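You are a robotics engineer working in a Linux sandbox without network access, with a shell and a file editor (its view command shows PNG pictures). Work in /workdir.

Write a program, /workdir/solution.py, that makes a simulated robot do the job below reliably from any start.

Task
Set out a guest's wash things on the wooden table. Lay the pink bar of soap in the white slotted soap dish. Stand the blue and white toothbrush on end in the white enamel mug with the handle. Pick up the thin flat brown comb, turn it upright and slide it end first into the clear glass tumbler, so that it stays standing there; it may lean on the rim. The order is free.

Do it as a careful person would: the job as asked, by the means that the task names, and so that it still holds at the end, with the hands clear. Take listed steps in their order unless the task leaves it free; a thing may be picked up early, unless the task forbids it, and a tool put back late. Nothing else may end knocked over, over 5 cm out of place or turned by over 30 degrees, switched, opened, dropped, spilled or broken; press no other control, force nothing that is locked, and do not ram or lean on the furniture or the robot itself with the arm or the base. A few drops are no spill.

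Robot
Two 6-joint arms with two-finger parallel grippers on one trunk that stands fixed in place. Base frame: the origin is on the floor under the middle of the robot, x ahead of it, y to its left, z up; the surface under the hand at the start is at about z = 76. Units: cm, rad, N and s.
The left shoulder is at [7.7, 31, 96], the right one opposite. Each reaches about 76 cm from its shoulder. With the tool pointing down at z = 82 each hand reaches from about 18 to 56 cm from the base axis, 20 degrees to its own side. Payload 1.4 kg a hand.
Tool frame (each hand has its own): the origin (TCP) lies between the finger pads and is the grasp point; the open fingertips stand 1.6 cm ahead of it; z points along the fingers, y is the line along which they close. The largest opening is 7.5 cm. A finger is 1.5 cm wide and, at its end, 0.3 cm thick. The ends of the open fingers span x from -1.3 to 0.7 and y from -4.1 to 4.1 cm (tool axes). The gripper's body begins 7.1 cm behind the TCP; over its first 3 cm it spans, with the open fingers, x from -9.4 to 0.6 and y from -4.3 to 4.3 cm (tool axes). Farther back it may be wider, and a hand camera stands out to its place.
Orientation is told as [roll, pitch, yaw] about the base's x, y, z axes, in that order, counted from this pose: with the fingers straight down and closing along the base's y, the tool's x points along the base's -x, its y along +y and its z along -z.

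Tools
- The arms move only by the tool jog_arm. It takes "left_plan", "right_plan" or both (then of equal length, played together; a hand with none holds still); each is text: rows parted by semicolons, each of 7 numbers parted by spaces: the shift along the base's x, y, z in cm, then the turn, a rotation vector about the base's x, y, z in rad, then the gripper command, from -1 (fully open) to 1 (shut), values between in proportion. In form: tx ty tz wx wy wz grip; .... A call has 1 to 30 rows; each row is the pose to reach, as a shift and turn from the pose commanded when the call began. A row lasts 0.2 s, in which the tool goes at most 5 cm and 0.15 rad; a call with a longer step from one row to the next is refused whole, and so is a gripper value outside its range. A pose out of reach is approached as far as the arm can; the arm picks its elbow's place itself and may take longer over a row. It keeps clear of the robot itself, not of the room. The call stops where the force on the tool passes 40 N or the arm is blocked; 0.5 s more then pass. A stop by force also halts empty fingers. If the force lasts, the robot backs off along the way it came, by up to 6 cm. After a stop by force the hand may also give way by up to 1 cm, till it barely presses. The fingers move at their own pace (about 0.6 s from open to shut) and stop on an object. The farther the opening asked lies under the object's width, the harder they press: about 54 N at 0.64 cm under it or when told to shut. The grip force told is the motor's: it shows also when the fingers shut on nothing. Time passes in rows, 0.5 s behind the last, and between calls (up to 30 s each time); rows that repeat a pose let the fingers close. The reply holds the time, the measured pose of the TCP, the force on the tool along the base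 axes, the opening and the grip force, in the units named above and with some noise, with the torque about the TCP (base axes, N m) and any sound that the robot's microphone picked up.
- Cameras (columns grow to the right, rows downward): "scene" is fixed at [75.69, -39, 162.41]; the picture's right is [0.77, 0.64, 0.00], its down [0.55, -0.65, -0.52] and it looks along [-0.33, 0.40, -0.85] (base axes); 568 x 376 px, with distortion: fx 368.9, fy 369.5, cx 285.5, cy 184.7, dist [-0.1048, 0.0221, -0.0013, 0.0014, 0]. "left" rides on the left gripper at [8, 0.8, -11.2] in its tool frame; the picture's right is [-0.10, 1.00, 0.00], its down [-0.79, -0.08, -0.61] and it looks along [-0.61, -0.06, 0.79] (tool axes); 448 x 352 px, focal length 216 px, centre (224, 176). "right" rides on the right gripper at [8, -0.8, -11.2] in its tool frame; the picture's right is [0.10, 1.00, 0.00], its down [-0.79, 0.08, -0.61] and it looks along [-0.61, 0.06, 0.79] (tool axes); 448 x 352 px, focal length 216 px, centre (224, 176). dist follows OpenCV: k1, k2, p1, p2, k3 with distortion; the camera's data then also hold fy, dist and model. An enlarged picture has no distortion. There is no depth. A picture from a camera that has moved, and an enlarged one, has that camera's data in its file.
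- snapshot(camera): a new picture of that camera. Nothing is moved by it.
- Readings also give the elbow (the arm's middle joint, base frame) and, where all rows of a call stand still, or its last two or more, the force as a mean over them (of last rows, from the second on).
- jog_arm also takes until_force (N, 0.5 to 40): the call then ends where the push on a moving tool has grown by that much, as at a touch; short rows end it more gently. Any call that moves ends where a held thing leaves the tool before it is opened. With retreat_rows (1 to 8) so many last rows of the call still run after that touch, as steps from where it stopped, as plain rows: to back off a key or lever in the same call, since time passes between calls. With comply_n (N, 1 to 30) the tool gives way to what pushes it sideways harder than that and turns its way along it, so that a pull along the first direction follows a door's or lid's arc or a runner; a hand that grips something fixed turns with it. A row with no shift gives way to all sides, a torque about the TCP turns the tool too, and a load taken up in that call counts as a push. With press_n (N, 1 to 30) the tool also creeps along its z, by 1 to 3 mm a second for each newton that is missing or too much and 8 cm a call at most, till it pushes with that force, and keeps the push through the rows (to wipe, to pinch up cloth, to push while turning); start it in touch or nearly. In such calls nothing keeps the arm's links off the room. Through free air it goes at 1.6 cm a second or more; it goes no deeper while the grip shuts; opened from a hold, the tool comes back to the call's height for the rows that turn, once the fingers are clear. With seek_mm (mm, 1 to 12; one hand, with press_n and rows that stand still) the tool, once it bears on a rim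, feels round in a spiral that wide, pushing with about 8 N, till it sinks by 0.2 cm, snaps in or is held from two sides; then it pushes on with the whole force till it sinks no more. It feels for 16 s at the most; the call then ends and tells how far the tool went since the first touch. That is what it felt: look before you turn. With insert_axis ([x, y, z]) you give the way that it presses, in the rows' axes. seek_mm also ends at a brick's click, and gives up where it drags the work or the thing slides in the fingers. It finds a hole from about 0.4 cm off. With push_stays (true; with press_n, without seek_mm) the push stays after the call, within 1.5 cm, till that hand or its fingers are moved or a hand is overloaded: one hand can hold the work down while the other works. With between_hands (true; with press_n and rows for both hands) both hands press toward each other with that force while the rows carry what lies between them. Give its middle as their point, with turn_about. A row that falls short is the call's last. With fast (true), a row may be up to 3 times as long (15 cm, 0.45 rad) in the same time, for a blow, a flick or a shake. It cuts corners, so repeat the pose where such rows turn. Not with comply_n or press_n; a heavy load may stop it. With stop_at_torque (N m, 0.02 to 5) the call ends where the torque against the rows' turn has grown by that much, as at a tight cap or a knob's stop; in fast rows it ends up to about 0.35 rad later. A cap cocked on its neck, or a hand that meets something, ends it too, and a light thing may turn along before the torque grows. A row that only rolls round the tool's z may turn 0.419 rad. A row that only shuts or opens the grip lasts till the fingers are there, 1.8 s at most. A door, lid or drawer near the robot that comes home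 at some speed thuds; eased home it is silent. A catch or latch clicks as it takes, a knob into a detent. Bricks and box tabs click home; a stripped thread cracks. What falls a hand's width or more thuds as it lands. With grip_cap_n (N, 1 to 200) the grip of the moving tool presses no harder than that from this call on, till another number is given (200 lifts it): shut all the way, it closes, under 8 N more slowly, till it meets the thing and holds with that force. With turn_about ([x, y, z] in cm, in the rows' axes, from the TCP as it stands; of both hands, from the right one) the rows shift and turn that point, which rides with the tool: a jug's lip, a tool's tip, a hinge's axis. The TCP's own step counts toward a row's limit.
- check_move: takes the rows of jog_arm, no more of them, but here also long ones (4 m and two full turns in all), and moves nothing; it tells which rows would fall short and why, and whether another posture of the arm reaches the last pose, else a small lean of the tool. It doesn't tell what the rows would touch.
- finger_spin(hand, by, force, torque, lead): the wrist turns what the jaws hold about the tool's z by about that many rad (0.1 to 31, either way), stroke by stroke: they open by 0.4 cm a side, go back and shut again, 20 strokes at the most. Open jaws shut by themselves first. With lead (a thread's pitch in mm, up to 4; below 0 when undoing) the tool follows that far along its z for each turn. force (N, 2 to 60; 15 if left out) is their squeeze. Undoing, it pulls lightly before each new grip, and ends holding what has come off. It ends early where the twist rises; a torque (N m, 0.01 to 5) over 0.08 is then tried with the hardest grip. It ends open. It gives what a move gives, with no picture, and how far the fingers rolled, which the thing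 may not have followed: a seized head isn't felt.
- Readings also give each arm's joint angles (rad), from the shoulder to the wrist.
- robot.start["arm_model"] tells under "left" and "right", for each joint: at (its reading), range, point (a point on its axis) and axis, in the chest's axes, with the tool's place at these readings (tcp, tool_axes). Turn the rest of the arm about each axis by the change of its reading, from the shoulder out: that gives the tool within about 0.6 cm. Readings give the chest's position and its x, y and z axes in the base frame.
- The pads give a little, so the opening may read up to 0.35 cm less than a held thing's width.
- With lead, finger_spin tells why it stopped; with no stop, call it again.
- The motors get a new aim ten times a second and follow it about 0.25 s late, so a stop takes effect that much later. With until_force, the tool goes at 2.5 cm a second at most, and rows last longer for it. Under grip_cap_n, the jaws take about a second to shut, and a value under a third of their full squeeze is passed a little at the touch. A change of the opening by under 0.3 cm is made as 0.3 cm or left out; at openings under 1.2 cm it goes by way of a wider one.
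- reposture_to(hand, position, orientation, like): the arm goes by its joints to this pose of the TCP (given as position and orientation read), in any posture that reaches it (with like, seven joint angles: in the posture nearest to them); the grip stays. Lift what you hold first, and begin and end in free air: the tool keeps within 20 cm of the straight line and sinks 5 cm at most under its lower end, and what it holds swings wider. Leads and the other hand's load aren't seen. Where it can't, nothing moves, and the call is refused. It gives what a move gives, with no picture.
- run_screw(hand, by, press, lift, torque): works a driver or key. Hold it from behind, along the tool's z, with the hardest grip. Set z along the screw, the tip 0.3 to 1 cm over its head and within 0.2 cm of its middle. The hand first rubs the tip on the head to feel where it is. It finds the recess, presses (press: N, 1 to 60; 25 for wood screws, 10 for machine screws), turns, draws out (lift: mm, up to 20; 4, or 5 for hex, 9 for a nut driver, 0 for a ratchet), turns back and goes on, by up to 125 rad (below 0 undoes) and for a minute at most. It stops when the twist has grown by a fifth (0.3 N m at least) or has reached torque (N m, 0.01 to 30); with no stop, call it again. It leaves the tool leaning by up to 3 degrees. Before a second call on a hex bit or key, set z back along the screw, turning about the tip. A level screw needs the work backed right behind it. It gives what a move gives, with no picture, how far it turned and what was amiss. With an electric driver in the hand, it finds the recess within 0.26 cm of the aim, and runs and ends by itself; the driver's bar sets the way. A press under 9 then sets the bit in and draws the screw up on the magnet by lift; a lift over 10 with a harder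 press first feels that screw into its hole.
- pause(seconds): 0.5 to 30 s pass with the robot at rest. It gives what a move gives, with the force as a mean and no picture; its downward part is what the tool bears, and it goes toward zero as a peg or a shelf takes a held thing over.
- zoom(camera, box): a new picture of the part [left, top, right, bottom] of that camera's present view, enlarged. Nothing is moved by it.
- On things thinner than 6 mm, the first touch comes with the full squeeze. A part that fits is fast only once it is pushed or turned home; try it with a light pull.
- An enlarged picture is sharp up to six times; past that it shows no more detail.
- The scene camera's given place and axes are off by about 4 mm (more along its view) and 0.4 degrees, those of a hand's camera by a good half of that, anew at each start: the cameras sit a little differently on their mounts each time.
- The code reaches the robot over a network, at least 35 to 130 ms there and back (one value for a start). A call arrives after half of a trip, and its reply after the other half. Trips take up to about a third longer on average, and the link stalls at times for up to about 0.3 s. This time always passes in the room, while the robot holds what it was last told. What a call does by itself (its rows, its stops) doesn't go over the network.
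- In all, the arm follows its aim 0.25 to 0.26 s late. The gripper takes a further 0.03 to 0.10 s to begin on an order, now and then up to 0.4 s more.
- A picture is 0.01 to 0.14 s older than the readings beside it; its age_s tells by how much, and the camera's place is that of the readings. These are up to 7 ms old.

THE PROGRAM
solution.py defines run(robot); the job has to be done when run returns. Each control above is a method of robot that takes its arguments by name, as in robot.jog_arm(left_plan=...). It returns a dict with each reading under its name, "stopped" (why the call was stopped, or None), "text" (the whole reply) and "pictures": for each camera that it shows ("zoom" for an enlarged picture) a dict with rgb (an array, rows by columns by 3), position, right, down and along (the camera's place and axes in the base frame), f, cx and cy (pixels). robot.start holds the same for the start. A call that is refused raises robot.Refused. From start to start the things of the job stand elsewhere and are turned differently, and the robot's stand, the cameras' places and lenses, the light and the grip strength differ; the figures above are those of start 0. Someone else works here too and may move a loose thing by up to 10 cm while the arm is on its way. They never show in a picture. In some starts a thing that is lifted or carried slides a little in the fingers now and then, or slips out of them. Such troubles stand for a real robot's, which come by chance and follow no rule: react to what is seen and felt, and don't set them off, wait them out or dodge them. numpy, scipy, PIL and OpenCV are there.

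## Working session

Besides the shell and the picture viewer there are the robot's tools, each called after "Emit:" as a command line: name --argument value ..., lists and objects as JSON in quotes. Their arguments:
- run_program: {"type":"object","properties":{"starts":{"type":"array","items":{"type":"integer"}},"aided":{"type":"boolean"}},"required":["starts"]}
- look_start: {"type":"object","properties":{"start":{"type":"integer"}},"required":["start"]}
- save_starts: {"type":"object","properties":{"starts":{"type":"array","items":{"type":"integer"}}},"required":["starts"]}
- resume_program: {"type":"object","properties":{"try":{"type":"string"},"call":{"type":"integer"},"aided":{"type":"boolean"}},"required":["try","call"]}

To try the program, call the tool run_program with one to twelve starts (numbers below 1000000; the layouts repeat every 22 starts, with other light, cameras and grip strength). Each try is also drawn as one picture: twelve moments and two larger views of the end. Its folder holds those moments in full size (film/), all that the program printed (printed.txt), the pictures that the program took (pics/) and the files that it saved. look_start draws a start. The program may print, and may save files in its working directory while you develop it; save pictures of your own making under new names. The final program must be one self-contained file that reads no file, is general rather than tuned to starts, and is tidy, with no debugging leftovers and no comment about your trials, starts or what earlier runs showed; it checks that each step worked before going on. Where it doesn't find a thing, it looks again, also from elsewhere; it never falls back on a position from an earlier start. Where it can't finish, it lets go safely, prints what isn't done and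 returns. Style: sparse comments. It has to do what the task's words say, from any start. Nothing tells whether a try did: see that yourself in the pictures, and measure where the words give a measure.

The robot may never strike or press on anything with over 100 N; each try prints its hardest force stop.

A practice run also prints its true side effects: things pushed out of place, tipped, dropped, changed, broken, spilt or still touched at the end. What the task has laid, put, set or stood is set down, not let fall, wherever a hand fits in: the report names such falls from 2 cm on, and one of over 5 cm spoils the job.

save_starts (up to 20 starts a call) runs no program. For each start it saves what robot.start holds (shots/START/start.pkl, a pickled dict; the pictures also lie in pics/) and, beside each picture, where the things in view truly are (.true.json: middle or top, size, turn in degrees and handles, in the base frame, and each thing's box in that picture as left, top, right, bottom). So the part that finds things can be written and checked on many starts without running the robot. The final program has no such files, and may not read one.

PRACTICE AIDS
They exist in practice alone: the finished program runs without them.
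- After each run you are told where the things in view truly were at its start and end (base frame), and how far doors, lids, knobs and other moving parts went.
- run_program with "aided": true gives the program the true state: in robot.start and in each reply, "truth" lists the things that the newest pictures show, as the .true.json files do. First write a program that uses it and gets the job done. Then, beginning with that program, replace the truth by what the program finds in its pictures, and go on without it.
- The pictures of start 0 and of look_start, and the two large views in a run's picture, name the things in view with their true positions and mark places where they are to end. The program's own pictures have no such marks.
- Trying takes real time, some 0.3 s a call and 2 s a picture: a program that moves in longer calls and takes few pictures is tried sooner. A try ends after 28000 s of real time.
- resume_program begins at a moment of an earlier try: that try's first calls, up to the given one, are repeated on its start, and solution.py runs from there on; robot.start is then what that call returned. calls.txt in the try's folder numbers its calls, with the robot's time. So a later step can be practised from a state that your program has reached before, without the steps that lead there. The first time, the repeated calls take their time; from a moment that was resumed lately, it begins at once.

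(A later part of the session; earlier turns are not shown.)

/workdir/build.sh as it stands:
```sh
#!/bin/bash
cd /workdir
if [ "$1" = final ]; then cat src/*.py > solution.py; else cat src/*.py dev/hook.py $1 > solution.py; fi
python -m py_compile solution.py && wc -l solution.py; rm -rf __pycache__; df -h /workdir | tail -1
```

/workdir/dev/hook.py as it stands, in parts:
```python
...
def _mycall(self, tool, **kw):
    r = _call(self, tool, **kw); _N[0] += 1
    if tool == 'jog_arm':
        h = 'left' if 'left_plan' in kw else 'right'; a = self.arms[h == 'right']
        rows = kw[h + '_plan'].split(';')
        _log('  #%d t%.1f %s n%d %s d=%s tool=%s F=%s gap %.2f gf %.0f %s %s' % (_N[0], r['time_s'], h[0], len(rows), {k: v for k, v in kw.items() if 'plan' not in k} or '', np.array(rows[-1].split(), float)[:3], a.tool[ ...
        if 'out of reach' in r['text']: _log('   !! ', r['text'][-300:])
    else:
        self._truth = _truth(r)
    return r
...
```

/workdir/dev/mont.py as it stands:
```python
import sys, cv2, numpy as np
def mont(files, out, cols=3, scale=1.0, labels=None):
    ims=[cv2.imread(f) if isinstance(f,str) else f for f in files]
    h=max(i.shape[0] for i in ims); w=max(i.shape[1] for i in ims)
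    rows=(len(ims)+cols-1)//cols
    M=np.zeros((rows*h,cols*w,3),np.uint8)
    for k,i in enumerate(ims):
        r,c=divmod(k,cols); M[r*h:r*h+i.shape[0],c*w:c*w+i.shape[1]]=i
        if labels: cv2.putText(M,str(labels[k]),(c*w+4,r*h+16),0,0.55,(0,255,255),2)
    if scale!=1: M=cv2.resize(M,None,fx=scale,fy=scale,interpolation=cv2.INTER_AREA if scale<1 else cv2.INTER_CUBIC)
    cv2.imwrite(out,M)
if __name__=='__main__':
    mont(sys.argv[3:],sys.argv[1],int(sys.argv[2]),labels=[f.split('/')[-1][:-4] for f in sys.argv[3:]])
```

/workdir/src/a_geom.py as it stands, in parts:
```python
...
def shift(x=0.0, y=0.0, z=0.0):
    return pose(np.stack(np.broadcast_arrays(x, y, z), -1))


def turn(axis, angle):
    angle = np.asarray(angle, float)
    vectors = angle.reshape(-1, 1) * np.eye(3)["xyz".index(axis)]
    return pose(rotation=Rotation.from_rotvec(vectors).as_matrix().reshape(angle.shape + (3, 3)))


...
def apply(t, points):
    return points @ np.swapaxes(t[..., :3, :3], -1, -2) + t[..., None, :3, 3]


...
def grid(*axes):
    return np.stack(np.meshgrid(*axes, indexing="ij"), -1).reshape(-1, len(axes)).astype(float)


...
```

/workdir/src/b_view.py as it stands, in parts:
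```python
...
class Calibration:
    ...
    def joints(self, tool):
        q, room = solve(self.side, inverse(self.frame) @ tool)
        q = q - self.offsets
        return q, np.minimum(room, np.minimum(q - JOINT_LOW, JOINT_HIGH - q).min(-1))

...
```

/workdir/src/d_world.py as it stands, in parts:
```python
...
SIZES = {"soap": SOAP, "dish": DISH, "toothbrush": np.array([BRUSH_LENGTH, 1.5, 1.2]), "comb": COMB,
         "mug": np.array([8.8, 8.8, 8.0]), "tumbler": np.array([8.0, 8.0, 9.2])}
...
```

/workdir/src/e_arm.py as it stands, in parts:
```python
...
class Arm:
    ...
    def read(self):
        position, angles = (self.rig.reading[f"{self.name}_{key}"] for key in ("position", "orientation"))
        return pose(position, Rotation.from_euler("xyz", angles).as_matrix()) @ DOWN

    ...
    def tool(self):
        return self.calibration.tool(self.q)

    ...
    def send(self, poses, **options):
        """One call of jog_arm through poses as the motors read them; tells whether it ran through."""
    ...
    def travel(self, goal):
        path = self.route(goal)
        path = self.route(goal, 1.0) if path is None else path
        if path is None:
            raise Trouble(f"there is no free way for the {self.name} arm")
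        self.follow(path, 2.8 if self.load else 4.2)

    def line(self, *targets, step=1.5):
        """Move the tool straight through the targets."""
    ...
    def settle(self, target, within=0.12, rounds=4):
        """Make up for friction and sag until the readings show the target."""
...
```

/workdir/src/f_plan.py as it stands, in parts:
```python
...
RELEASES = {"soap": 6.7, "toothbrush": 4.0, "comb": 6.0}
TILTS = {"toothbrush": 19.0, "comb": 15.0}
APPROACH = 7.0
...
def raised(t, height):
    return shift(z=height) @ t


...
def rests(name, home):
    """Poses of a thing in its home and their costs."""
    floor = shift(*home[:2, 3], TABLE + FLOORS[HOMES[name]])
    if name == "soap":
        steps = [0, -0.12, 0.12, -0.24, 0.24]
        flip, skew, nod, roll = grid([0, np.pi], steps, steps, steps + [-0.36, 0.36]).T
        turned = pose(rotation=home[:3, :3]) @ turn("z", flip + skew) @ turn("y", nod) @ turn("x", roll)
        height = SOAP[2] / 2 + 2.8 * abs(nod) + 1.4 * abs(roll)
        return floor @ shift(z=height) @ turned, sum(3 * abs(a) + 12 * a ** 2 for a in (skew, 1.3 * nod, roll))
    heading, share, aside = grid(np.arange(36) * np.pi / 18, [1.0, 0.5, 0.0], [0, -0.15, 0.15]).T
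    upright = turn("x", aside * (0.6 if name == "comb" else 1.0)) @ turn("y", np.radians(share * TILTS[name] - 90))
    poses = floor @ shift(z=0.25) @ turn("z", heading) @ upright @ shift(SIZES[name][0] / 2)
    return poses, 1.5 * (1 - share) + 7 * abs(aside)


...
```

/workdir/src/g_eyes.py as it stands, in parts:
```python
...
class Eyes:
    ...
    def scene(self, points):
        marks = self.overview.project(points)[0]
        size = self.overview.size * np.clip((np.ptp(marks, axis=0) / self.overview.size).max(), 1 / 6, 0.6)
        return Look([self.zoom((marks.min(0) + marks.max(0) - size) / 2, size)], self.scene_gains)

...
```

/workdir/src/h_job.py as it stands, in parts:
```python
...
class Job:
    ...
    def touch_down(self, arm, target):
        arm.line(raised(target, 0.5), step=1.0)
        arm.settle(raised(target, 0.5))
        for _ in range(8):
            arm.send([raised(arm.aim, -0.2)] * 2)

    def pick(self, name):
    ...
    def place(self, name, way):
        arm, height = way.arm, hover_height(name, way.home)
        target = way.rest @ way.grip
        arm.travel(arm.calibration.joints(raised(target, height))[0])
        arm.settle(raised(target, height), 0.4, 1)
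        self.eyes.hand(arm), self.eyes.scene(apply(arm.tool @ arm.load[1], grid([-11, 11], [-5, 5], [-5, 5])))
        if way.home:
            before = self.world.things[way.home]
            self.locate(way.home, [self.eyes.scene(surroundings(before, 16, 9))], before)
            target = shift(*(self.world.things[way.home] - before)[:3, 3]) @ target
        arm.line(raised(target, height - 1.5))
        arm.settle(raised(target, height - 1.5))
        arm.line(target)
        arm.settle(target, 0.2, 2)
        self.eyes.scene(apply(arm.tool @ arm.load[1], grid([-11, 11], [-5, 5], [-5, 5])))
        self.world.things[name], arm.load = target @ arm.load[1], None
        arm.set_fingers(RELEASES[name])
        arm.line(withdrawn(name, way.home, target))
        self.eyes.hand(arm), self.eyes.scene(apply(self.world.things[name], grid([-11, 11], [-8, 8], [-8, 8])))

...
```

View /workdir/runs/009_start0/film.png

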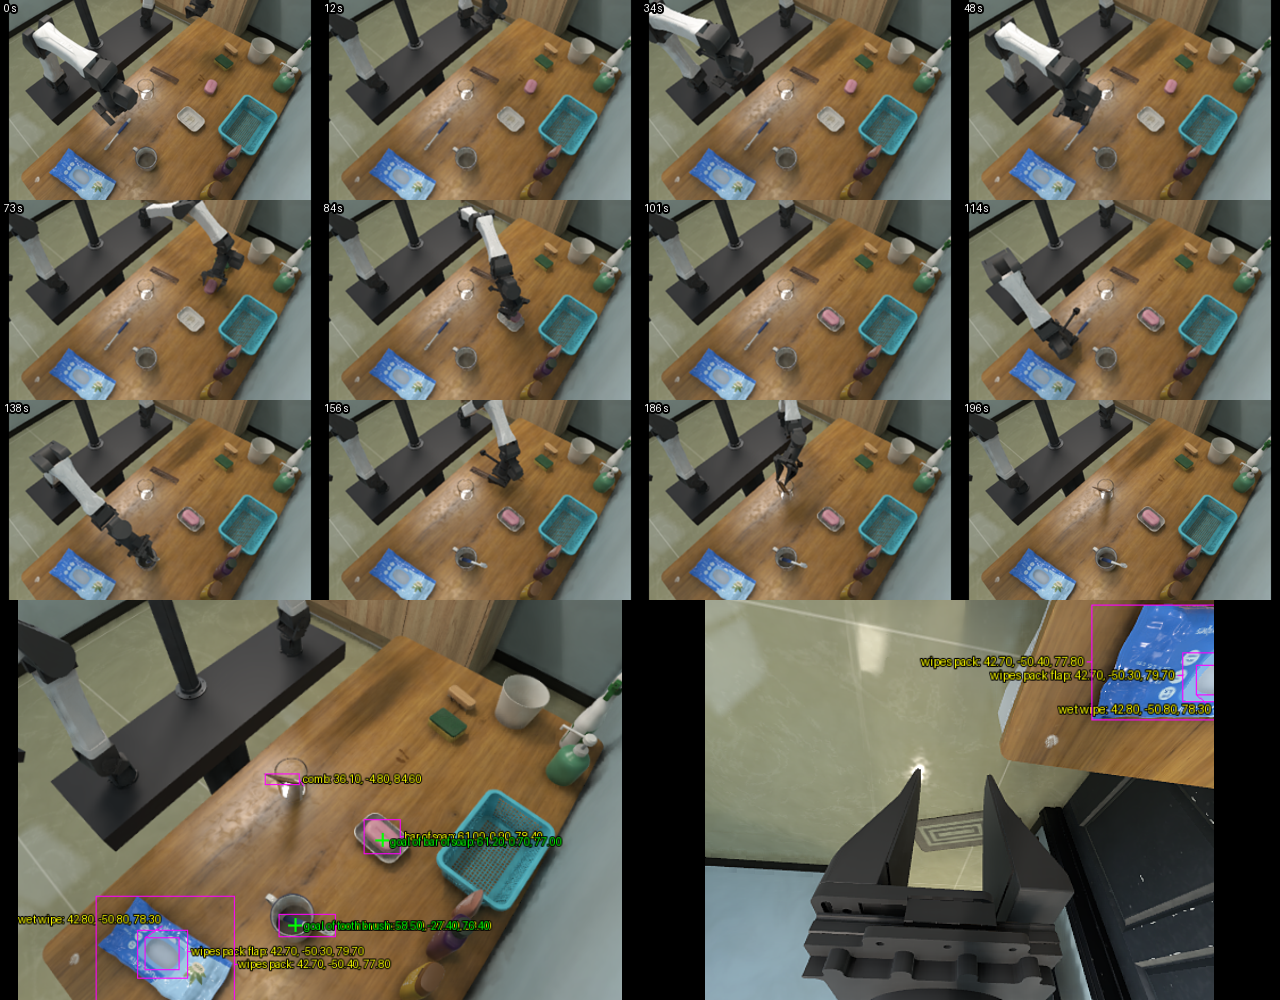

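```bash
cd /workdir; wc -l src/*.py; sed -n '/==== soap/,$p' runs/009_start0/log.txt | cut -c1-170 | head -150
```

```text
  150 src/a_geom.py
  237 src/b_view.py
  179 src/c_find.py
   91 src/d_world.py
  163 src/e_arm.py
  147 src/f_plan.py
   99 src/g_eyes.py
  132 src/h_job.py
 1198 total
plan ==== soap 2.5 left flip1 lean 39 along 0.5 -> dish [60.9   0.65 78.5 ] dn 39 (0.1s)
  #38 t61.9 l n23  d=[ 49.25 -30.89 -15.47] tool=[58.06 23.25 85.44] F=[0. 1. 0.] gap 7.50 gf 0  {"left joints allow a turn about the tool's z of": [0.698, -0.873]}
  #39 t62.9 l n2  d=[-0.01  0.06 -0.46] tool=[58.1  23.38 85.1 ] F=[-1. -0.  1.] gap 7.50 gf 0  {"left joints allow a turn about the tool's z of": [0.698, -0.873]}
settle [0.05 0.07 0.12 0.27 0.04 0.33] (0.0s)
register [-0.11  0.19 -0.1   0.07  0.41  0.07] (0.2s)
hand [9] #40 left (0.3s)
scene [10] #41 scene (0.0s)
search soap 0.97 [ 58.2   22.55 102.08] (0.2s)
  #42 t64.8 l n4  d=[ 0.16 -0.43 -2.51] tool=[58.19 23.35 82.54] F=[0. 0. 1.] gap 7.50 gf 0  {"left joints allow a turn about the tool's z of": [0.698, -3.491]}
  #43 t65.9 l n2  d=[-0.09 -0.3  -0.76] tool=[58.01 23.15 81.5 ] F=[5. 2. 1.] gap 7.50 gf 0  {"left joints allow a turn about the tool's z of": [0.698, -3.491]}
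  #44 t66.8 l n2  d=[ 0.08 -0.1   0.28] tool=[58.27 23.   81.8 ] F=[-2. -1.  0.] gap 7.50 gf 0  {"left joints allow a turn about the tool's z of": [0.698, -3.491]}
  #45 t67.8 l n2  d=[-0.17  0.05 -0.02] tool=[57.91 22.97 81.15] F=[ 2.  2. -0.] gap 7.50 gf 0  {"left joints allow a turn about the tool's z of": [0.698, -3.491]}
  #46 t68.7 l n2  d=[0.18 0.09 0.63] tool=[58.11 22.95 81.72] F=[ 1.  1. -1.] gap 7.50 gf 0  {"left joints allow a turn about the tool's z of": [0.698, -3.491]}
settle [ 0.02 -0.1  -0.06 -0.18  0.27 -0.13] (0.0s)
register [-0.04  0.19 -0.02  0.01  0.06  0.09] (0.3s)
hand [11] #47 left (0.3s)
scene [12] #48 scene (0.0s)
  #49 t70.9 l n6  d=[ 0.06  0.13 -3.88] tool=[58.44 23.14 78.92] F=[2. 1. 1.] gap 7.50 gf 0  {"left joints allow a turn about the tool's z of": [0.698, -3.491]}
  #50 t71.9 l n2  d=[-0.34 -0.09 -0.95] tool=[58.11 23.08 77.8 ] F=[5. 1. 1.] gap 7.50 gf 0  {"left joints allow a turn about the tool's z of": [0.698, -3.491]}
  #51 t72.8 l n2  d=[-0.02 -0.02  0.18] tool=[58.1  23.08 77.78] F=[2. 0. 1.] gap 7.50 gf 0  {"left joints allow a turn about the tool's z of": [0.698, -3.491]}
  #52 t73.8 l n2  d=[-0.01 -0.02  0.2 ] tool=[58.07 23.07 77.75] F=[6. 1. 2.] gap 7.50 gf 0  {"left joints allow a turn about the tool's z of": [0.698, -3.491]}
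  #53 t74.8 l n2  d=[ 0.02 -0.01  0.23] tool=[57.8  23.06 77.78] F=[-6. -0.  0.] gap 7.50 gf 0  {"left joints allow a turn about the tool's z of": [0.698, -3.491]}
settle [-0.29  0.01 -0.2  -0.1   0.58 -0.1 ] (0.0s)
  #54 t76.7 l n3 {'grip_cap_n': 30} d=[0. 0. 0.] tool=[57.82 23.04 77.78] F=[-5.  1.  0.] gap 5.36 gf 30  {"left joints allow a turn about the tool's z of": [0.698, -3.49
  #55 t78.8 l n7  d=[0.28 0.19 7.34] tool=[57.48 23.13 83.56] F=[-2.  0. -3.] gap 5.36 gf 30  {"left joints allow a turn about the tool's z of": [0.698, -1.047]}
register [ 0.07 -0.09 -0.1  -0.13  0.03 -0.15] (0.3s)
hand [13] #56 left (0.4s)
scene [14] #57 scene (0.0s)
  #58 t82.9 l n15  d=[  2.36 -22.64  -1.84] tool=[60.12  0.99 82.73] F=[-14.   8.   0.] gap 5.36 gf 30  {"left joints allow a turn about the tool's z of": [2.443, -1.571]
  #59 t83.8 l n2  d=[ 0.27 -0.29  0.17] tool=[60.43  0.68 82.87] F=[-7.  5. -1.] gap 5.36 gf 30  {"left joints allow a turn about the tool's z of": [2.443, -1.571]}
settle [ 0.04 -0.02 -0.01  0.04  0.14  0.13] (0.0s)
register [ 0.17  0.18 -0.    0.51  0.29  0.08] (0.2s)
hand [15] #60 left (0.3s)
scene [16] #61 scene (0.0s)
scene [17] #62 scene (0.0s)
search dish 0.61 [ 61.05   0.41 176.61] (0.2s)
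  #63 t85.9 l n4  d=[-0.33  0.06 -1.63] tool=[60.21  1.04 81.3 ] F=[ 2. -1.  1.] gap 5.36 gf 30  {"left joints allow a turn about the tool's z of": [2.443, -1.571]}
  #64 t86.8 l n2  d=[ 0.17 -0.34  0.09] tool=[60.1   1.01 80.4 ] F=[ 1.  1. -1.] gap 5.36 gf 30  {"left joints allow a turn about the tool's z of": [2.443, -1.571]}
  #65 t87.8 l n2  d=[ 0.27 -0.3   0.99] tool=[60.41  0.7  81.43] F=[-6.  3. -2.] gap 5.36 gf 30  {"left joints allow a turn about the tool's z of": [2.443, -1.571]}
settle [ 0.02 -0.01  0.05 -0.11 -0.1   0.09] (0.0s)
  #66 t89.3 l n5  d=[-0.42  0.6  -3.48] tool=[60.29  0.83 79.31] F=[-0.  1.  2.] gap 5.36 gf 30  {"left joints allow a turn about the tool's z of": [2.443, -1.571]}
  #67 t90.3 l n2  d=[ 0.1  -0.14 -0.33] tool=[60.18  0.81 78.8 ] F=[-6.  4.  0.] gap 5.34 gf 29  {"left joints allow a turn about the tool's z of": [2.443, -1.571]}
  #68 t91.2 l n2  d=[ 0.2  -0.11  0.19] tool=[60.41  0.75 78.85] F=[-5.  3. -0.] gap 5.34 gf 29  {"left joints allow a turn about the tool's z of": [2.443, -1.571]}
settle [ 0.03  0.05 -0.13  0.03  0.25 -0.14] (0.0s)
scene [18] #69 scene (0.0s)
  #70 t92.7 l n3  d=[0. 0. 0.] tool=[60.5   0.69 78.87] F=[-4.  4.  1.] gap 6.71 gf 0  {"left joints allow a turn about the tool's z of": [2.443, -1.571]}
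  #71 t94.5 l n6  d=[-0.34  0.31  5.13] tool=[60.23  0.92 82.72] F=[-2.  0. -2.] gap 6.73 gf 0  {"left joints allow a turn about the tool's z of": [2.443, -1.571]}
register [-0.09 -0.11 -0.02  0.12  0.22 -0.02] (0.2s)
hand [19] #72 left (0.3s)
scene [20] #73 scene (0.0s)
plan ==== toothbrush 1.2 right flip0 lean -8 along 2.4 -> mug [ 61.39 -26.92  85.63] dn 63 (0.1s)
  #74 t100.7 l n26  d=[-51.63  54.17  15.89] tool=[  9.31  54.02 100.78] F=[2. 2. 3.] gap 6.73 gf 0  {"left joints allow a turn about the tool's z of": [2.094, -2.094]}
  #75 t104.8 r n16  d=[ 30.42  25.25 -15.87] tool=[ 39.72 -29.12  84.84] F=[-1. -1.  2.] gap 4.00 gf 0  {"right joints allow a turn about the tool's z of": [0.698, -3.491
settle [ 0.23 -0.01  0.21  0.18 -0.44 -0.15] (0.0s)
register [-0.13 -0.15  0.07 -0.11 -0.22 -0.29] (0.2s)
hand [21] #76 right (0.3s)
scene [22] #77 scene (0.0s)
search toothbrush 1.00 [ 39.3  -26.7  275.04] (0.2s)
  #78 t107.0 r n5  d=[ 0.06  0.21 -5.06] tool=[ 39.68 -29.24  79.99] F=[-1. -0.  2.] gap 4.00 gf 0  {"right joints allow a turn about the tool's z of": [0.698, -3.491]}
  #79 t107.9 r n2  d=[-0.18  0.19 -0.36] tool=[ 39.38 -29.04  79.46] F=[-4. -0.  2.] gap 4.00 gf 0  {"right joints allow a turn about the tool's z of": [0.698, -3.491]}
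  #80 t108.9 r n2  d=[ 0.13 -0.01  0.17] tool=[ 39.33 -29.01  79.49] F=[-3. -1.  1.] gap 4.00 gf 0  {"right joints allow a turn about the tool's z of": [0.698, -3.491]}
  #81 t109.9 r n2  d=[ 0.18 -0.05  0.14] tool=[ 39.52 -29.02  79.72] F=[-4.  1.  0.] gap 4.00 gf 0  {"right joints allow a turn about the tool's z of": [0.698, -3.491]}
settle [ 0.01  0.03  0.09  0.11  0.   -0.15] (0.0s)
register [ 0.08  0.05 -0.02 -0.02 -0.09 -0.1 ] (0.2s)
hand [23] #82 right (0.3s)
scene [24] #83 scene (0.0s)
  #84 t111.6 r n4  d=[-0.23 -0.14 -1.46] tool=[ 39.71 -29.11  78.47] F=[-0. -0.  2.] gap 4.00 gf 0  {"right joints allow a turn about the tool's z of": [0.698, -3.491]}
  #85 t112.6 r n2  d=[-0.21  0.06 -0.34] tool=[ 39.46 -29.05  78.14] F=[-0. -0.  2.] gap 4.00 gf 0  {"right joints allow a turn about the tool's z of": [0.698, -3.491]}
settle [-0.05  0.    0.01  0.04 -0.07 -0.01] (0.0s)
  #86 t113.5 r n2  d=[ 0.   0.  -0.2] tool=[ 39.53 -29.02  78.02] F=[ 0. -0.  0.] gap 4.00 gf 0  {"right joints allow a turn about the tool's z of": [0.698, -3.491]}
  #87 t114.5 r n2  d=[ 0.   0.  -0.2] tool=[ 39.55 -29.08  77.83] F=[0. 0. 2.] gap 4.00 gf 0  {"right joints allow a turn about the tool's z of": [0.698, -3.491]}
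  #88 t115.5 r n2  d=[ 0.   0.  -0.2] tool=[ 39.58 -29.1   77.64] F=[0. 0. 2.] gap 4.00 gf 0  {"right joints allow a turn about the tool's z of": [0.698, -3.491]}
  #89 t116.5 r n2  d=[ 0.   0.  -0.2] tool=[ 39.58 -29.08  77.61] F=[ 0. -0.  3.] gap 4.00 gf 0  {"right joints allow a turn about the tool's z of": [0.698, -3.491]}
  #90 t117.5 r n2  d=[ 0.   0.  -0.2] tool=[ 39.59 -29.06  77.6 ] F=[-0. -1.  4.] gap 4.00 gf 0  {"right joints allow a turn about the tool's z of": [0.698, -3.491]}
  #91 t118.4 r n2  d=[ 0.   0.  -0.2] tool=[ 39.56 -29.08  77.55] F=[-2. -0.  4.] gap 4.00 gf 0  {"right joints allow a turn about the tool's z of": [0.698, -3.491]}
  #92 t119.4 r n2  d=[ 0.   0.  -0.2] tool=[ 39.56 -29.09  77.54] F=[-1. -1.  7.] gap 4.00 gf 0  {"right joints allow a turn about the tool's z of": [0.698, -3.491]}
  #93 t120.3 r n2  d=[ 0.   0.  -0.2] tool=[ 39.56 -29.06  77.52] F=[-1. -0.  8.] gap 4.00 gf 0  {"right joints allow a turn about the tool's z of": [0.698, -3.491]}
  #94 t123.1 r n3 {'grip_cap_n': 30} d=[0. 0. 0.] tool=[ 39.45 -29.04  77.54] F=[-0.  0.  9.] gap 0.88 gf 32  {"right joints allow a turn about the tool's z of": [0.698, 
  #95 t125.2 r n8  d=[ 0.26 -0.09  8.43] tool=[ 39.09 -28.97  84.02] F=[ 2. -1. -2.] gap 0.88 gf 32  {"right joints allow a turn about the tool's z of": [0.698, -3.491]}
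register [ 0.02  0.01 -0.07  0.02 -0.04  0.08] (0.2s)
hand [25] #96 right (0.3s)
scene [26] #97 scene (0.0s)
  #98 t129.9 r n18  d=[21.92  1.93 14.13] tool=[ 61.17 -27.31  98.86] F=[0. 0. 2.] gap 0.88 gf 32  {"right joints allow a turn about the tool's z of": [2.094, -1.92]}
  #99 t130.9 r n2  d=[ 0.01  0.36 -0.55] tool=[ 61.21 -26.86  98.22] F=[-3. -0.  0.] gap 0.88 gf 32  {"right joints allow a turn about the tool's z of": [2.094, -1.92]}
settle [ 0.03  0.1  -0.09  0.16 -0.03  0.14] (0.0s)
register FAIL (0.0s)
hand [27] #100 right (0.1s)
scene [28] #101 scene (0.0s)
scene [29] #102 scene (0.0s)
search mug 0.61 [ 58.38 -27.55   0.  ] (0.0s)
  #103 t131.9 r n1  d=[-0.03 -0.35 -0.95] tool=[ 61.19 -27.    97.41] F=[1. 1. 4.] gap 0.88 gf 32  {"right joints allow a turn about the tool's z of": [2.094, -1.92]}
  #104 t132.9 r n2  d=[-0.01  0.05 -0.61] tool=[ 61.17 -26.92  96.63] F=[0. 0. 3.] gap 0.88 gf 32  {"right joints allow a turn about the tool's z of": [2.094, -1.92]}
  #105 t133.8 r n2  d=[ 0.02 -0.04  0.17] tool=[ 61.18 -26.97  96.64] F=[-2.  0.  0.] gap 0.88 gf 31  {"right joints allow a turn about the tool's z of": [2.094, -1.92]}
  #106 t134.8 r n2  d=[0.01 0.01 0.16] tool=[ 61.14 -26.99  96.64] F=[-4. -0. -1.] gap 0.88 gf 32  {"right joints allow a turn about the tool's z of": [2.094, -1.92]}
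  #107 t135.8 r n2  d=[0.05 0.03 0.16] tool=[ 61.07 -26.95  96.57] F=[-4. -0. -1.] gap 0.88 gf 32  {"right joints allow a turn about the tool's z of": [2.094, -1.92]}
settle [-0.11  0.01 -0.24 -0.    0.34 -0.08] (0.0s)
  #108 t137.9 r n8  d=[-0.15 -0.   -8.48] tool=[ 61.12 -27.04  88.64] F=[-4. -0.  2.] gap 0.88 gf 32  {"right joints allow a turn about the tool's z of": [2.094, -1.92]}
  #109 t138.9 r n2  d=[ 0.06  0.09 -0.43] tool=[ 61.24 -26.93  88.27] F=[-2. -1.  2.] gap 0.88 gf 32  {"right joints allow a turn about the tool's z of": [2.094, -1.92]}
settle [ 0.06  0.03  0.06  0.06 -0.17 -0.  ] (0.0s)
scene [30] #110 scene (0.0s)
  #111 t140.3 r n3  d=[0. 0. 0.] tool=[ 61.27 -26.93  88.33] F=[ 1. -1.  3.] gap 3.98 gf 0  {"right joints allow a turn about the tool's z of": [2.094, -1.92]}
  #112 t142.2 r n7  d=[-5.3  -1.04  4.19] tool=[ 56.19 -27.67  91.78] F=[ 4.  1. -2.] gap 3.98 gf 0  {"right joints allow a turn about the tool's z of": [2.094, -1.92]}
register [-0.12  0.   -0.11  0.02  0.51  0.04] (0.3s)
hand [31] #113 right (0.4s)
scene [32] #114 scene (0.0s)
plan ==== comb 1.3 left flip0 lean -8 along 5.4 -> tumbler [35.78 -4.69 85.9 ] dn 67 (0.1s)
  #115 t147.5 r n20  d=[-47.04 -26.43   8.14] tool=[  9.75 -54.13  99.7 ] F=[ 1. -1. -1.] gap 3.98 gf 0  {"right joints allow a turn about the tool's z of": [2.094, -2.09
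  #116 t151.7 l n18  d=[ 30.53 -40.51 -15.95] tool=[39.02 14.74 85.04] F=[-4.  2.  0.] gap 6.73 gf 0  {"left joints allow a turn about the tool's z of": [2.618, -1.571]}
  #117 t152.7 l n2  d=[ 0.16 -0.46 -0.4 ] tool=[39.24 14.25 84.6 ] F=[-6.  2.  0.] gap 6.73 gf 0  {"left joints allow a turn about the tool's z of": [2.618, -1.571]}
settle [ 0.06 -0.04 -0.03  0.12  0.05 -0.08] (0.0s)
register [ 0.24  0.06 -0.03 -0.   -0.64  0.07] (0.3s)
hand [33] #118 left (0.3s)
scene [34] #119 scene (0.0s)
search comb 1.03 [33.9  13.65  7.16] (0.2s)
  #120 t154.9 l n5  d=[-0.29  0.4  -5.2 ] tool=[39.59 14.3  79.28] F=[1. 0. 2.] gap 6.73 gf 0  {"left joints allow a turn about the tool's z of": [2.618, -1.571]}
  #121 t155.8 l n2  d=[-0.37  0.02 -0.45] tool=[39.17 14.29 78.74] F=[-0. -1.  2.] gap 6.73 gf 0  {"left joints allow a turn about the tool's z of": [2.618, -1.571]}
settle [-0.05 -0.02 -0.09  0.18 -0.07  0.04] (0.0s)
register [-0.    0.05  0.09 -0.06 -0.22 -0.03] (0.3s)
hand [35] #122 left (0.4s)
scene [36] #123 scene (0.0s)
  #124 t157.1 l n1  d=[ 0.37 -0.02 -0.27] tool=[39.29 14.24 78.46] F=[ 3. -0.  0.] gap 6.73 gf 0  {"left joints allow a turn about the tool's z of": [2.618, -1.571]}
  #125 t158.1 l n2  d=[-0.07  0.08 -0.33] tool=[39.35 14.29 78.19] F=[0. 1. 2.] gap 6.73 gf 0  {"left joints allow a turn about the tool's z of": [2.618, -1.571]}
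  #126 t159.1 l n2  d=[-0.13  0.03 -0.07] tool=[39.26 14.29 78.08] F=[-3.  2.  1.] gap 6.73 gf 0  {"left joints allow a turn about the tool's z of": [2.618, -1.571]}
settle [ 0.04 -0.03 -0.05 -0.27 -0.13 -0.09] (0.0s)
  #127 t160.0 l n2  d=[ 0.   0.  -0.2] tool=[39.29 14.3  78.08] F=[ 1. -1.  2.] gap 6.73 gf 0  {"left joints allow a turn about the tool's z of": [2.618, -1.571]}
  #128 t161.0 l n2  d=[ 0.   0.  -0.2] tool=[39.21 14.35 77.88] F=[-2.  0.  2.] gap 6.73 gf 0  {"left joints allow a turn about the tool's z of": [2.618, -1.571]}
  #129 t161.9 l n2  d=[ 0.   0.  -0.2] tool=[39.25 14.3  77.67] F=[-0. -0.  1.] gap 6.73 gf 0  {"left joints allow a turn about the tool's z of": [2.618, -1.571]}
  #130 t162.9 l n2  d=[ 0.   0.  -0.2] tool=[39.29 14.31 77.57] F=[-1. -0.  3.] gap 6.73 gf 0  {"left joints allow a turn about the tool's z of": [2.618, -1.571]}
  #131 t163.8 l n2  d=[ 0.   0.  -0.2] tool=[39.3  14.29 77.56] F=[-1.  0.  3.] gap 6.73 gf 0  {"left joints allow a turn about the tool's z of": [2.618, -1.571]}
  #132 t164.8 l n2  d=[ 0.   0.  -0.2] tool=[39.29 14.28 77.52] F=[-1.  0.  4.] gap 6.73 gf 0  {"left joints allow a turn about the tool's z of": [2.618, -1.571]}
  #133 t165.8 l n2  d=[ 0.   0.  -0.2] tool=[39.3  14.28 77.5 ] F=[-0.  0.  6.] gap 6.73 gf 0  {"left joints allow a turn about the tool's z of": [2.618, -1.571]}
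  #134 t166.7 l n2  d=[ 0.   0.  -0.2] tool=[39.32 14.28 77.48] F=[-2.  1.  7.] gap 6.73 gf 0  {"left joints allow a turn about the tool's z of": [2.618, -1.571]}
  #135 t169.1 l n3 {'grip_cap_n': 30} d=[0. 0. 0.] tool=[39.31 14.37 77.49] F=[-2.  2.  6.] gap 3.90 gf 26  {"left joints allow a turn about the tool's z of": [2.618, -1.
  #136 t171.2 l n8  d=[ 0.21 -0.06  8.47] tool=[38.98 14.53 83.91] F=[ 2. -0. -2.] gap 3.90 gf 26  {"left joints allow a turn about the tool's z of": [2.618, -1.571]}
register [ 0.02 -0.04 -0.06 -0.03 -0.19 -0.02] (0.3s)
hand [37] #137 left (0.4s)
scene [38] #138 scene (0.0s)
  #139 t176.2 l n18  d=[ -3.96 -18.6   18.21] tool=[ 36.11  -4.54 101.64] F=[ 6. -3.  1.] gap 3.90 gf 26  {"left joints allow a turn about the tool's z of": [1.745, -2.44
  #140 t177.2 l n2  d=[-0.34 -0.14  0.33] tool=[ 35.81  -4.7  101.91] F=[ 3. -2.  1.] gap 3.90 gf 26  {"left joints allow a turn about the tool's z of": [1.745, -2.443]}
settle [ 0.02  0.   -0.05 -0.21 -0.1  -0.09] (0.0s)
register FAIL (0.0s)
hand [39] #141 left (0.0s)
scene [40] #142 scene (0.0s)
scene [41] #143 scene (0.0s)
search tumbler 0.72 [35.39 -2.45  0.  ] (0.0s)
  #144 t178.8 l n4  d=[ 0.33  0.14 -1.82] tool=[ 35.85  -4.6  101.03] F=[-0.  0.  1.] gap 3.90 gf 26  {"left joints allow a turn about the tool's z of": [1.745, -2.443]}
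  #145 t179.8 l n2  d=[-0.07 -0.09 -0.57] tool=[ 35.77  -4.61 100.36] F=[1. 0. 2.] gap 3.90 gf 26  {"left joints allow a turn about the tool's z of": [1.745, -2.443]}
  #146 t180.8 l n2  d=[ 0.01 -0.08  0.1 ] tool=[ 35.75  -4.63 100.13] F=[-2.  3. -1.] gap 3.90 gf 26  {"left joints allow a turn about the tool's z of": [1.745, -2.443]}
  #147 t181.7 l n2  d=[ 0.03 -0.05  0.33] tool=[ 35.88  -4.7  100.34] F=[-4.  2. -2.] gap 3.90 gf 26  {"left joints allow a turn about the tool's z of": [1.745, -2.443]}
  #148 t182.7 l n2  d=[-0.1   0.02  0.11] tool=[ 35.76  -4.69 100.25] F=[-1.  2. -1.] gap 3.90 gf 25  {"left joints allow a turn about the tool's z of": [1.745, -2.443]}
```

```bash
cd /workdir && sed -i "s/if not k.startswith(('left_', 'right_',/if not k.startswith(('left', 'right',/" dev/hook.py && cat > dev/show.py <<'EOF'
import sys,pickle,numpy as np
sys.path.insert(0,'/workdir/dev')
from mont import mont
S=pickle.load(open(sys.argv[1]+'/shots.pkl','rb'))
idx=[]
for a in sys.argv[2:]:
    if '-' in a[1:]: lo,hi=a.split('-'); idx+=range(int(lo),int(hi)+1)
    else: idx.append(int(a))
import cv2
ims=[]
for i in idx:
    im=S[i]['views'][0]['rgb'][...,::-1].copy()
    if im.shape[1]>500: im=cv2.resize(im,(448,297),interpolation=cv2.INTER_AREA)
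    ims.append(im)
mont(ims,'/workdir/dev/m.png',4 if len(ims)>9 else 3,0.85 if len(ims)>9 else 1.0,idx)
EOF
python dev/show.py runs/009_start0 11 13 15 16 18 19 25 26 28 30 31 32 37 40 42 44
```

```text
(no output)
```

View /workdir/dev/m.png

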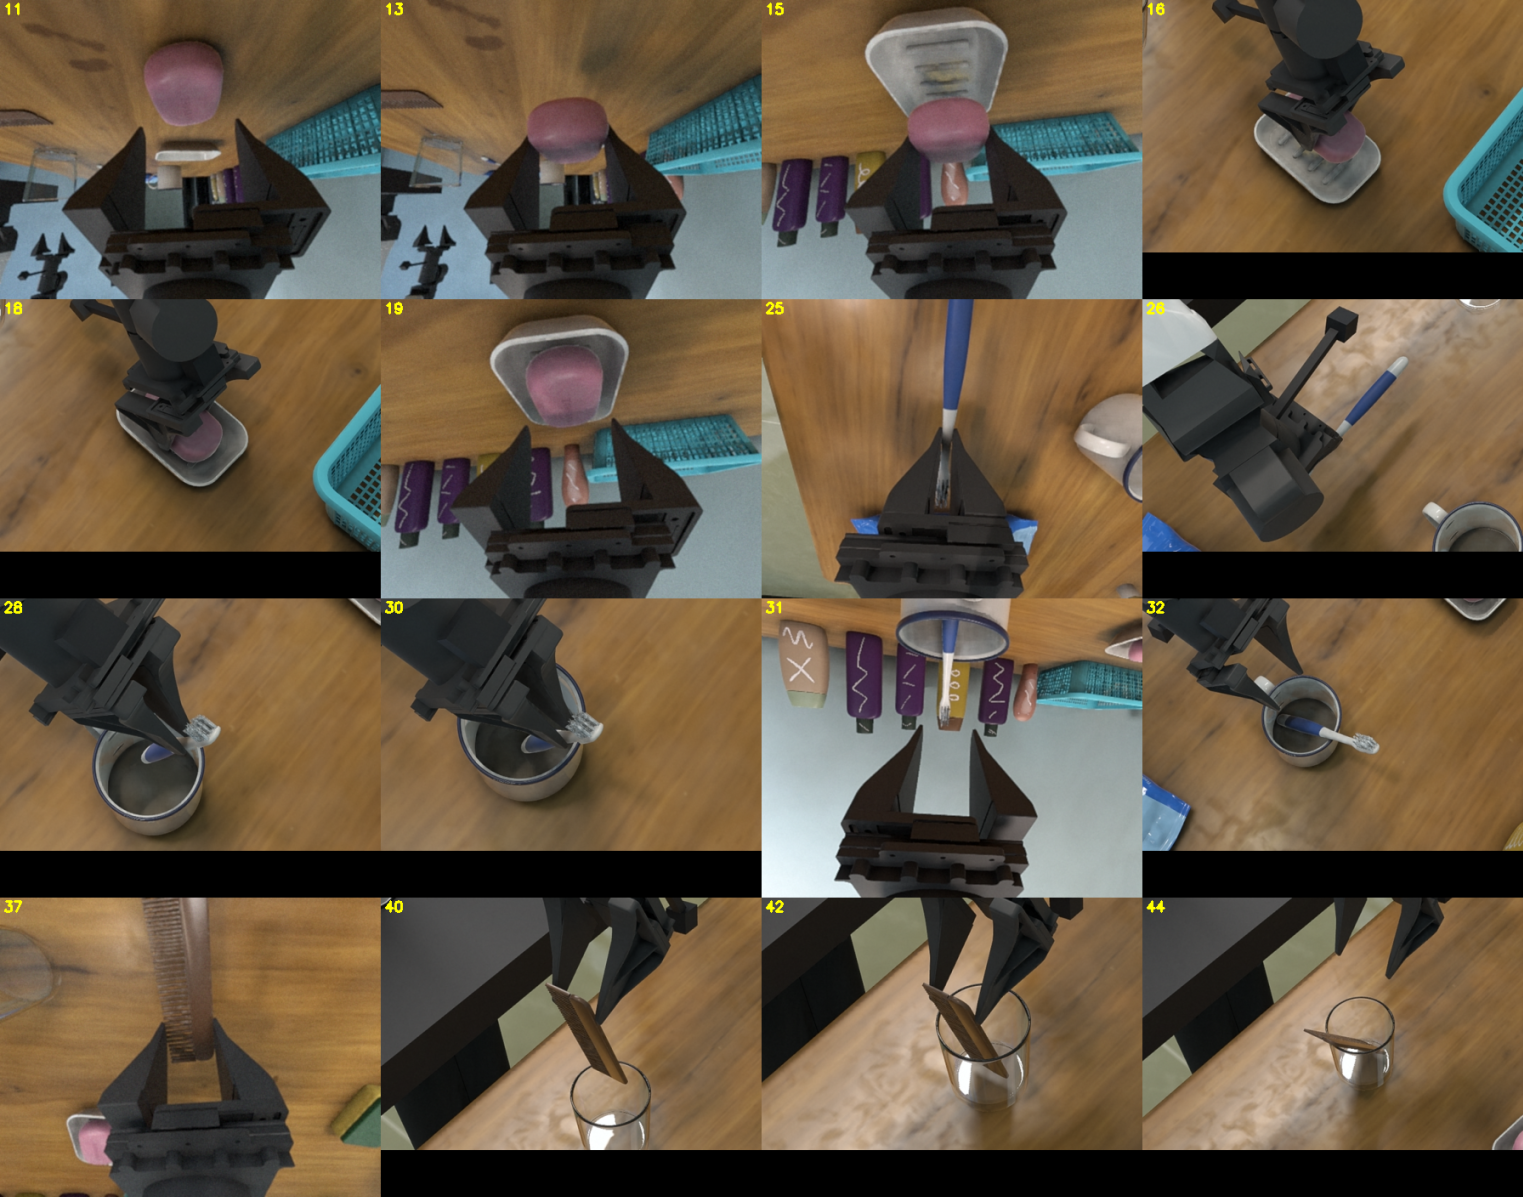

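```bash
cd /workdir && python - <<'EOF'
s=open('src/f_plan.py').read()
s=s.replace('TILTS = {"toothbrush": 19.0, "comb": 15.0}','TILTS = {"toothbrush": 9.0, "comb": 8.0}\nPLAY = {"toothbrush": 3.15, "comb": 2.65}')
s=s.replace('''    heading, share, aside = grid(np.arange(36) * np.pi / 18, [1.0, 0.5, 0.0], [0, -0.15, 0.15]).T
    upright = turn("x", aside * (0.6 if name == "comb" else 1.0)) @ turn("y", np.radians(share * TILTS[name] - 90))
    poses = floor @ shift(z=0.25) @ turn("z", heading) @ upright @ shift(SIZES[name][0] / 2)
    return poses, 1.5 * (1 - share) + 7 * abs(aside)
''','''    heading, share, aside = grid(np.arange(36) * np.pi / 18, [1.0, 2.0], [0, -0.15, 0.15]).T
    tilt = np.radians(share * TILTS[name])
    upright = turn("x", aside * (0.6 if name == "comb" else 1.0)) @ turn("y", tilt - np.pi / 2)
    poses = floor @ turn("z", heading) @ shift(PLAY[name] - 7.8 * np.tan(tilt), 0, 0.15) @ upright @ shift(SIZES[name][0] / 2)
    return poses, 1.5 * (share - 1) + 7 * abs(aside)
''')
open('src/f_plan.py','w').write(s)
s=open('src/h_job.py').read()
s=s.replace('''        for _ in range(8):
            arm.send([raised(arm.aim, -0.2)] * 2)
''','''        for depth in (1.1, 0.5, 0.5):
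            height = arm.tool[2, 3]
            arm.send([raised(arm.aim, -depth * share) for share in (0.4, 0.8, 1, 1)])
            if height - arm.tool[2, 3] < depth - 0.3 and arm.tool[2, 3] < target[2, 3] + 0.25:
                break
''')
s=s.replace('''        target = way.rest @ way.grip
        arm.travel(arm.calibration.joints(raised(target, height))[0])
        arm.settle(raised(target, height), 0.4, 1)
''','''        target = way.rest @ way.grip
        off = np.eye(4)
        if way.home and name != "soap":
            off = shift(*(self.world.things[way.home][:2, 3] - (way.rest @ shift(-SIZES[name][0] / 2))[:2, 3]))
        arm.travel(arm.calibration.joints(off @ raised(target, height))[0])
        arm.settle(off @ raised(target, height), 0.4, 1)
''')
s=s.replace('''        arm.line(raised(target, height - 1.5))
        arm.settle(raised(target, height - 1.5))
        arm.line(target)
''','''        arm.line(off @ raised(target, height - 1.5))
        arm.settle(off @ raised(target, height - 1.5))
        self.eyes.scene(apply(arm.tool @ arm.load[1], grid([-11, 11], [-5, 5], [-5, 5])))
        arm.line(off @ raised(target, height - 3.5), target)
''')
open('src/h_job.py','w').write(s)
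EOF
./build.sh
```

```text
1266 solution.py
/dev/vda        252G  2.0G   80G   3% /
```

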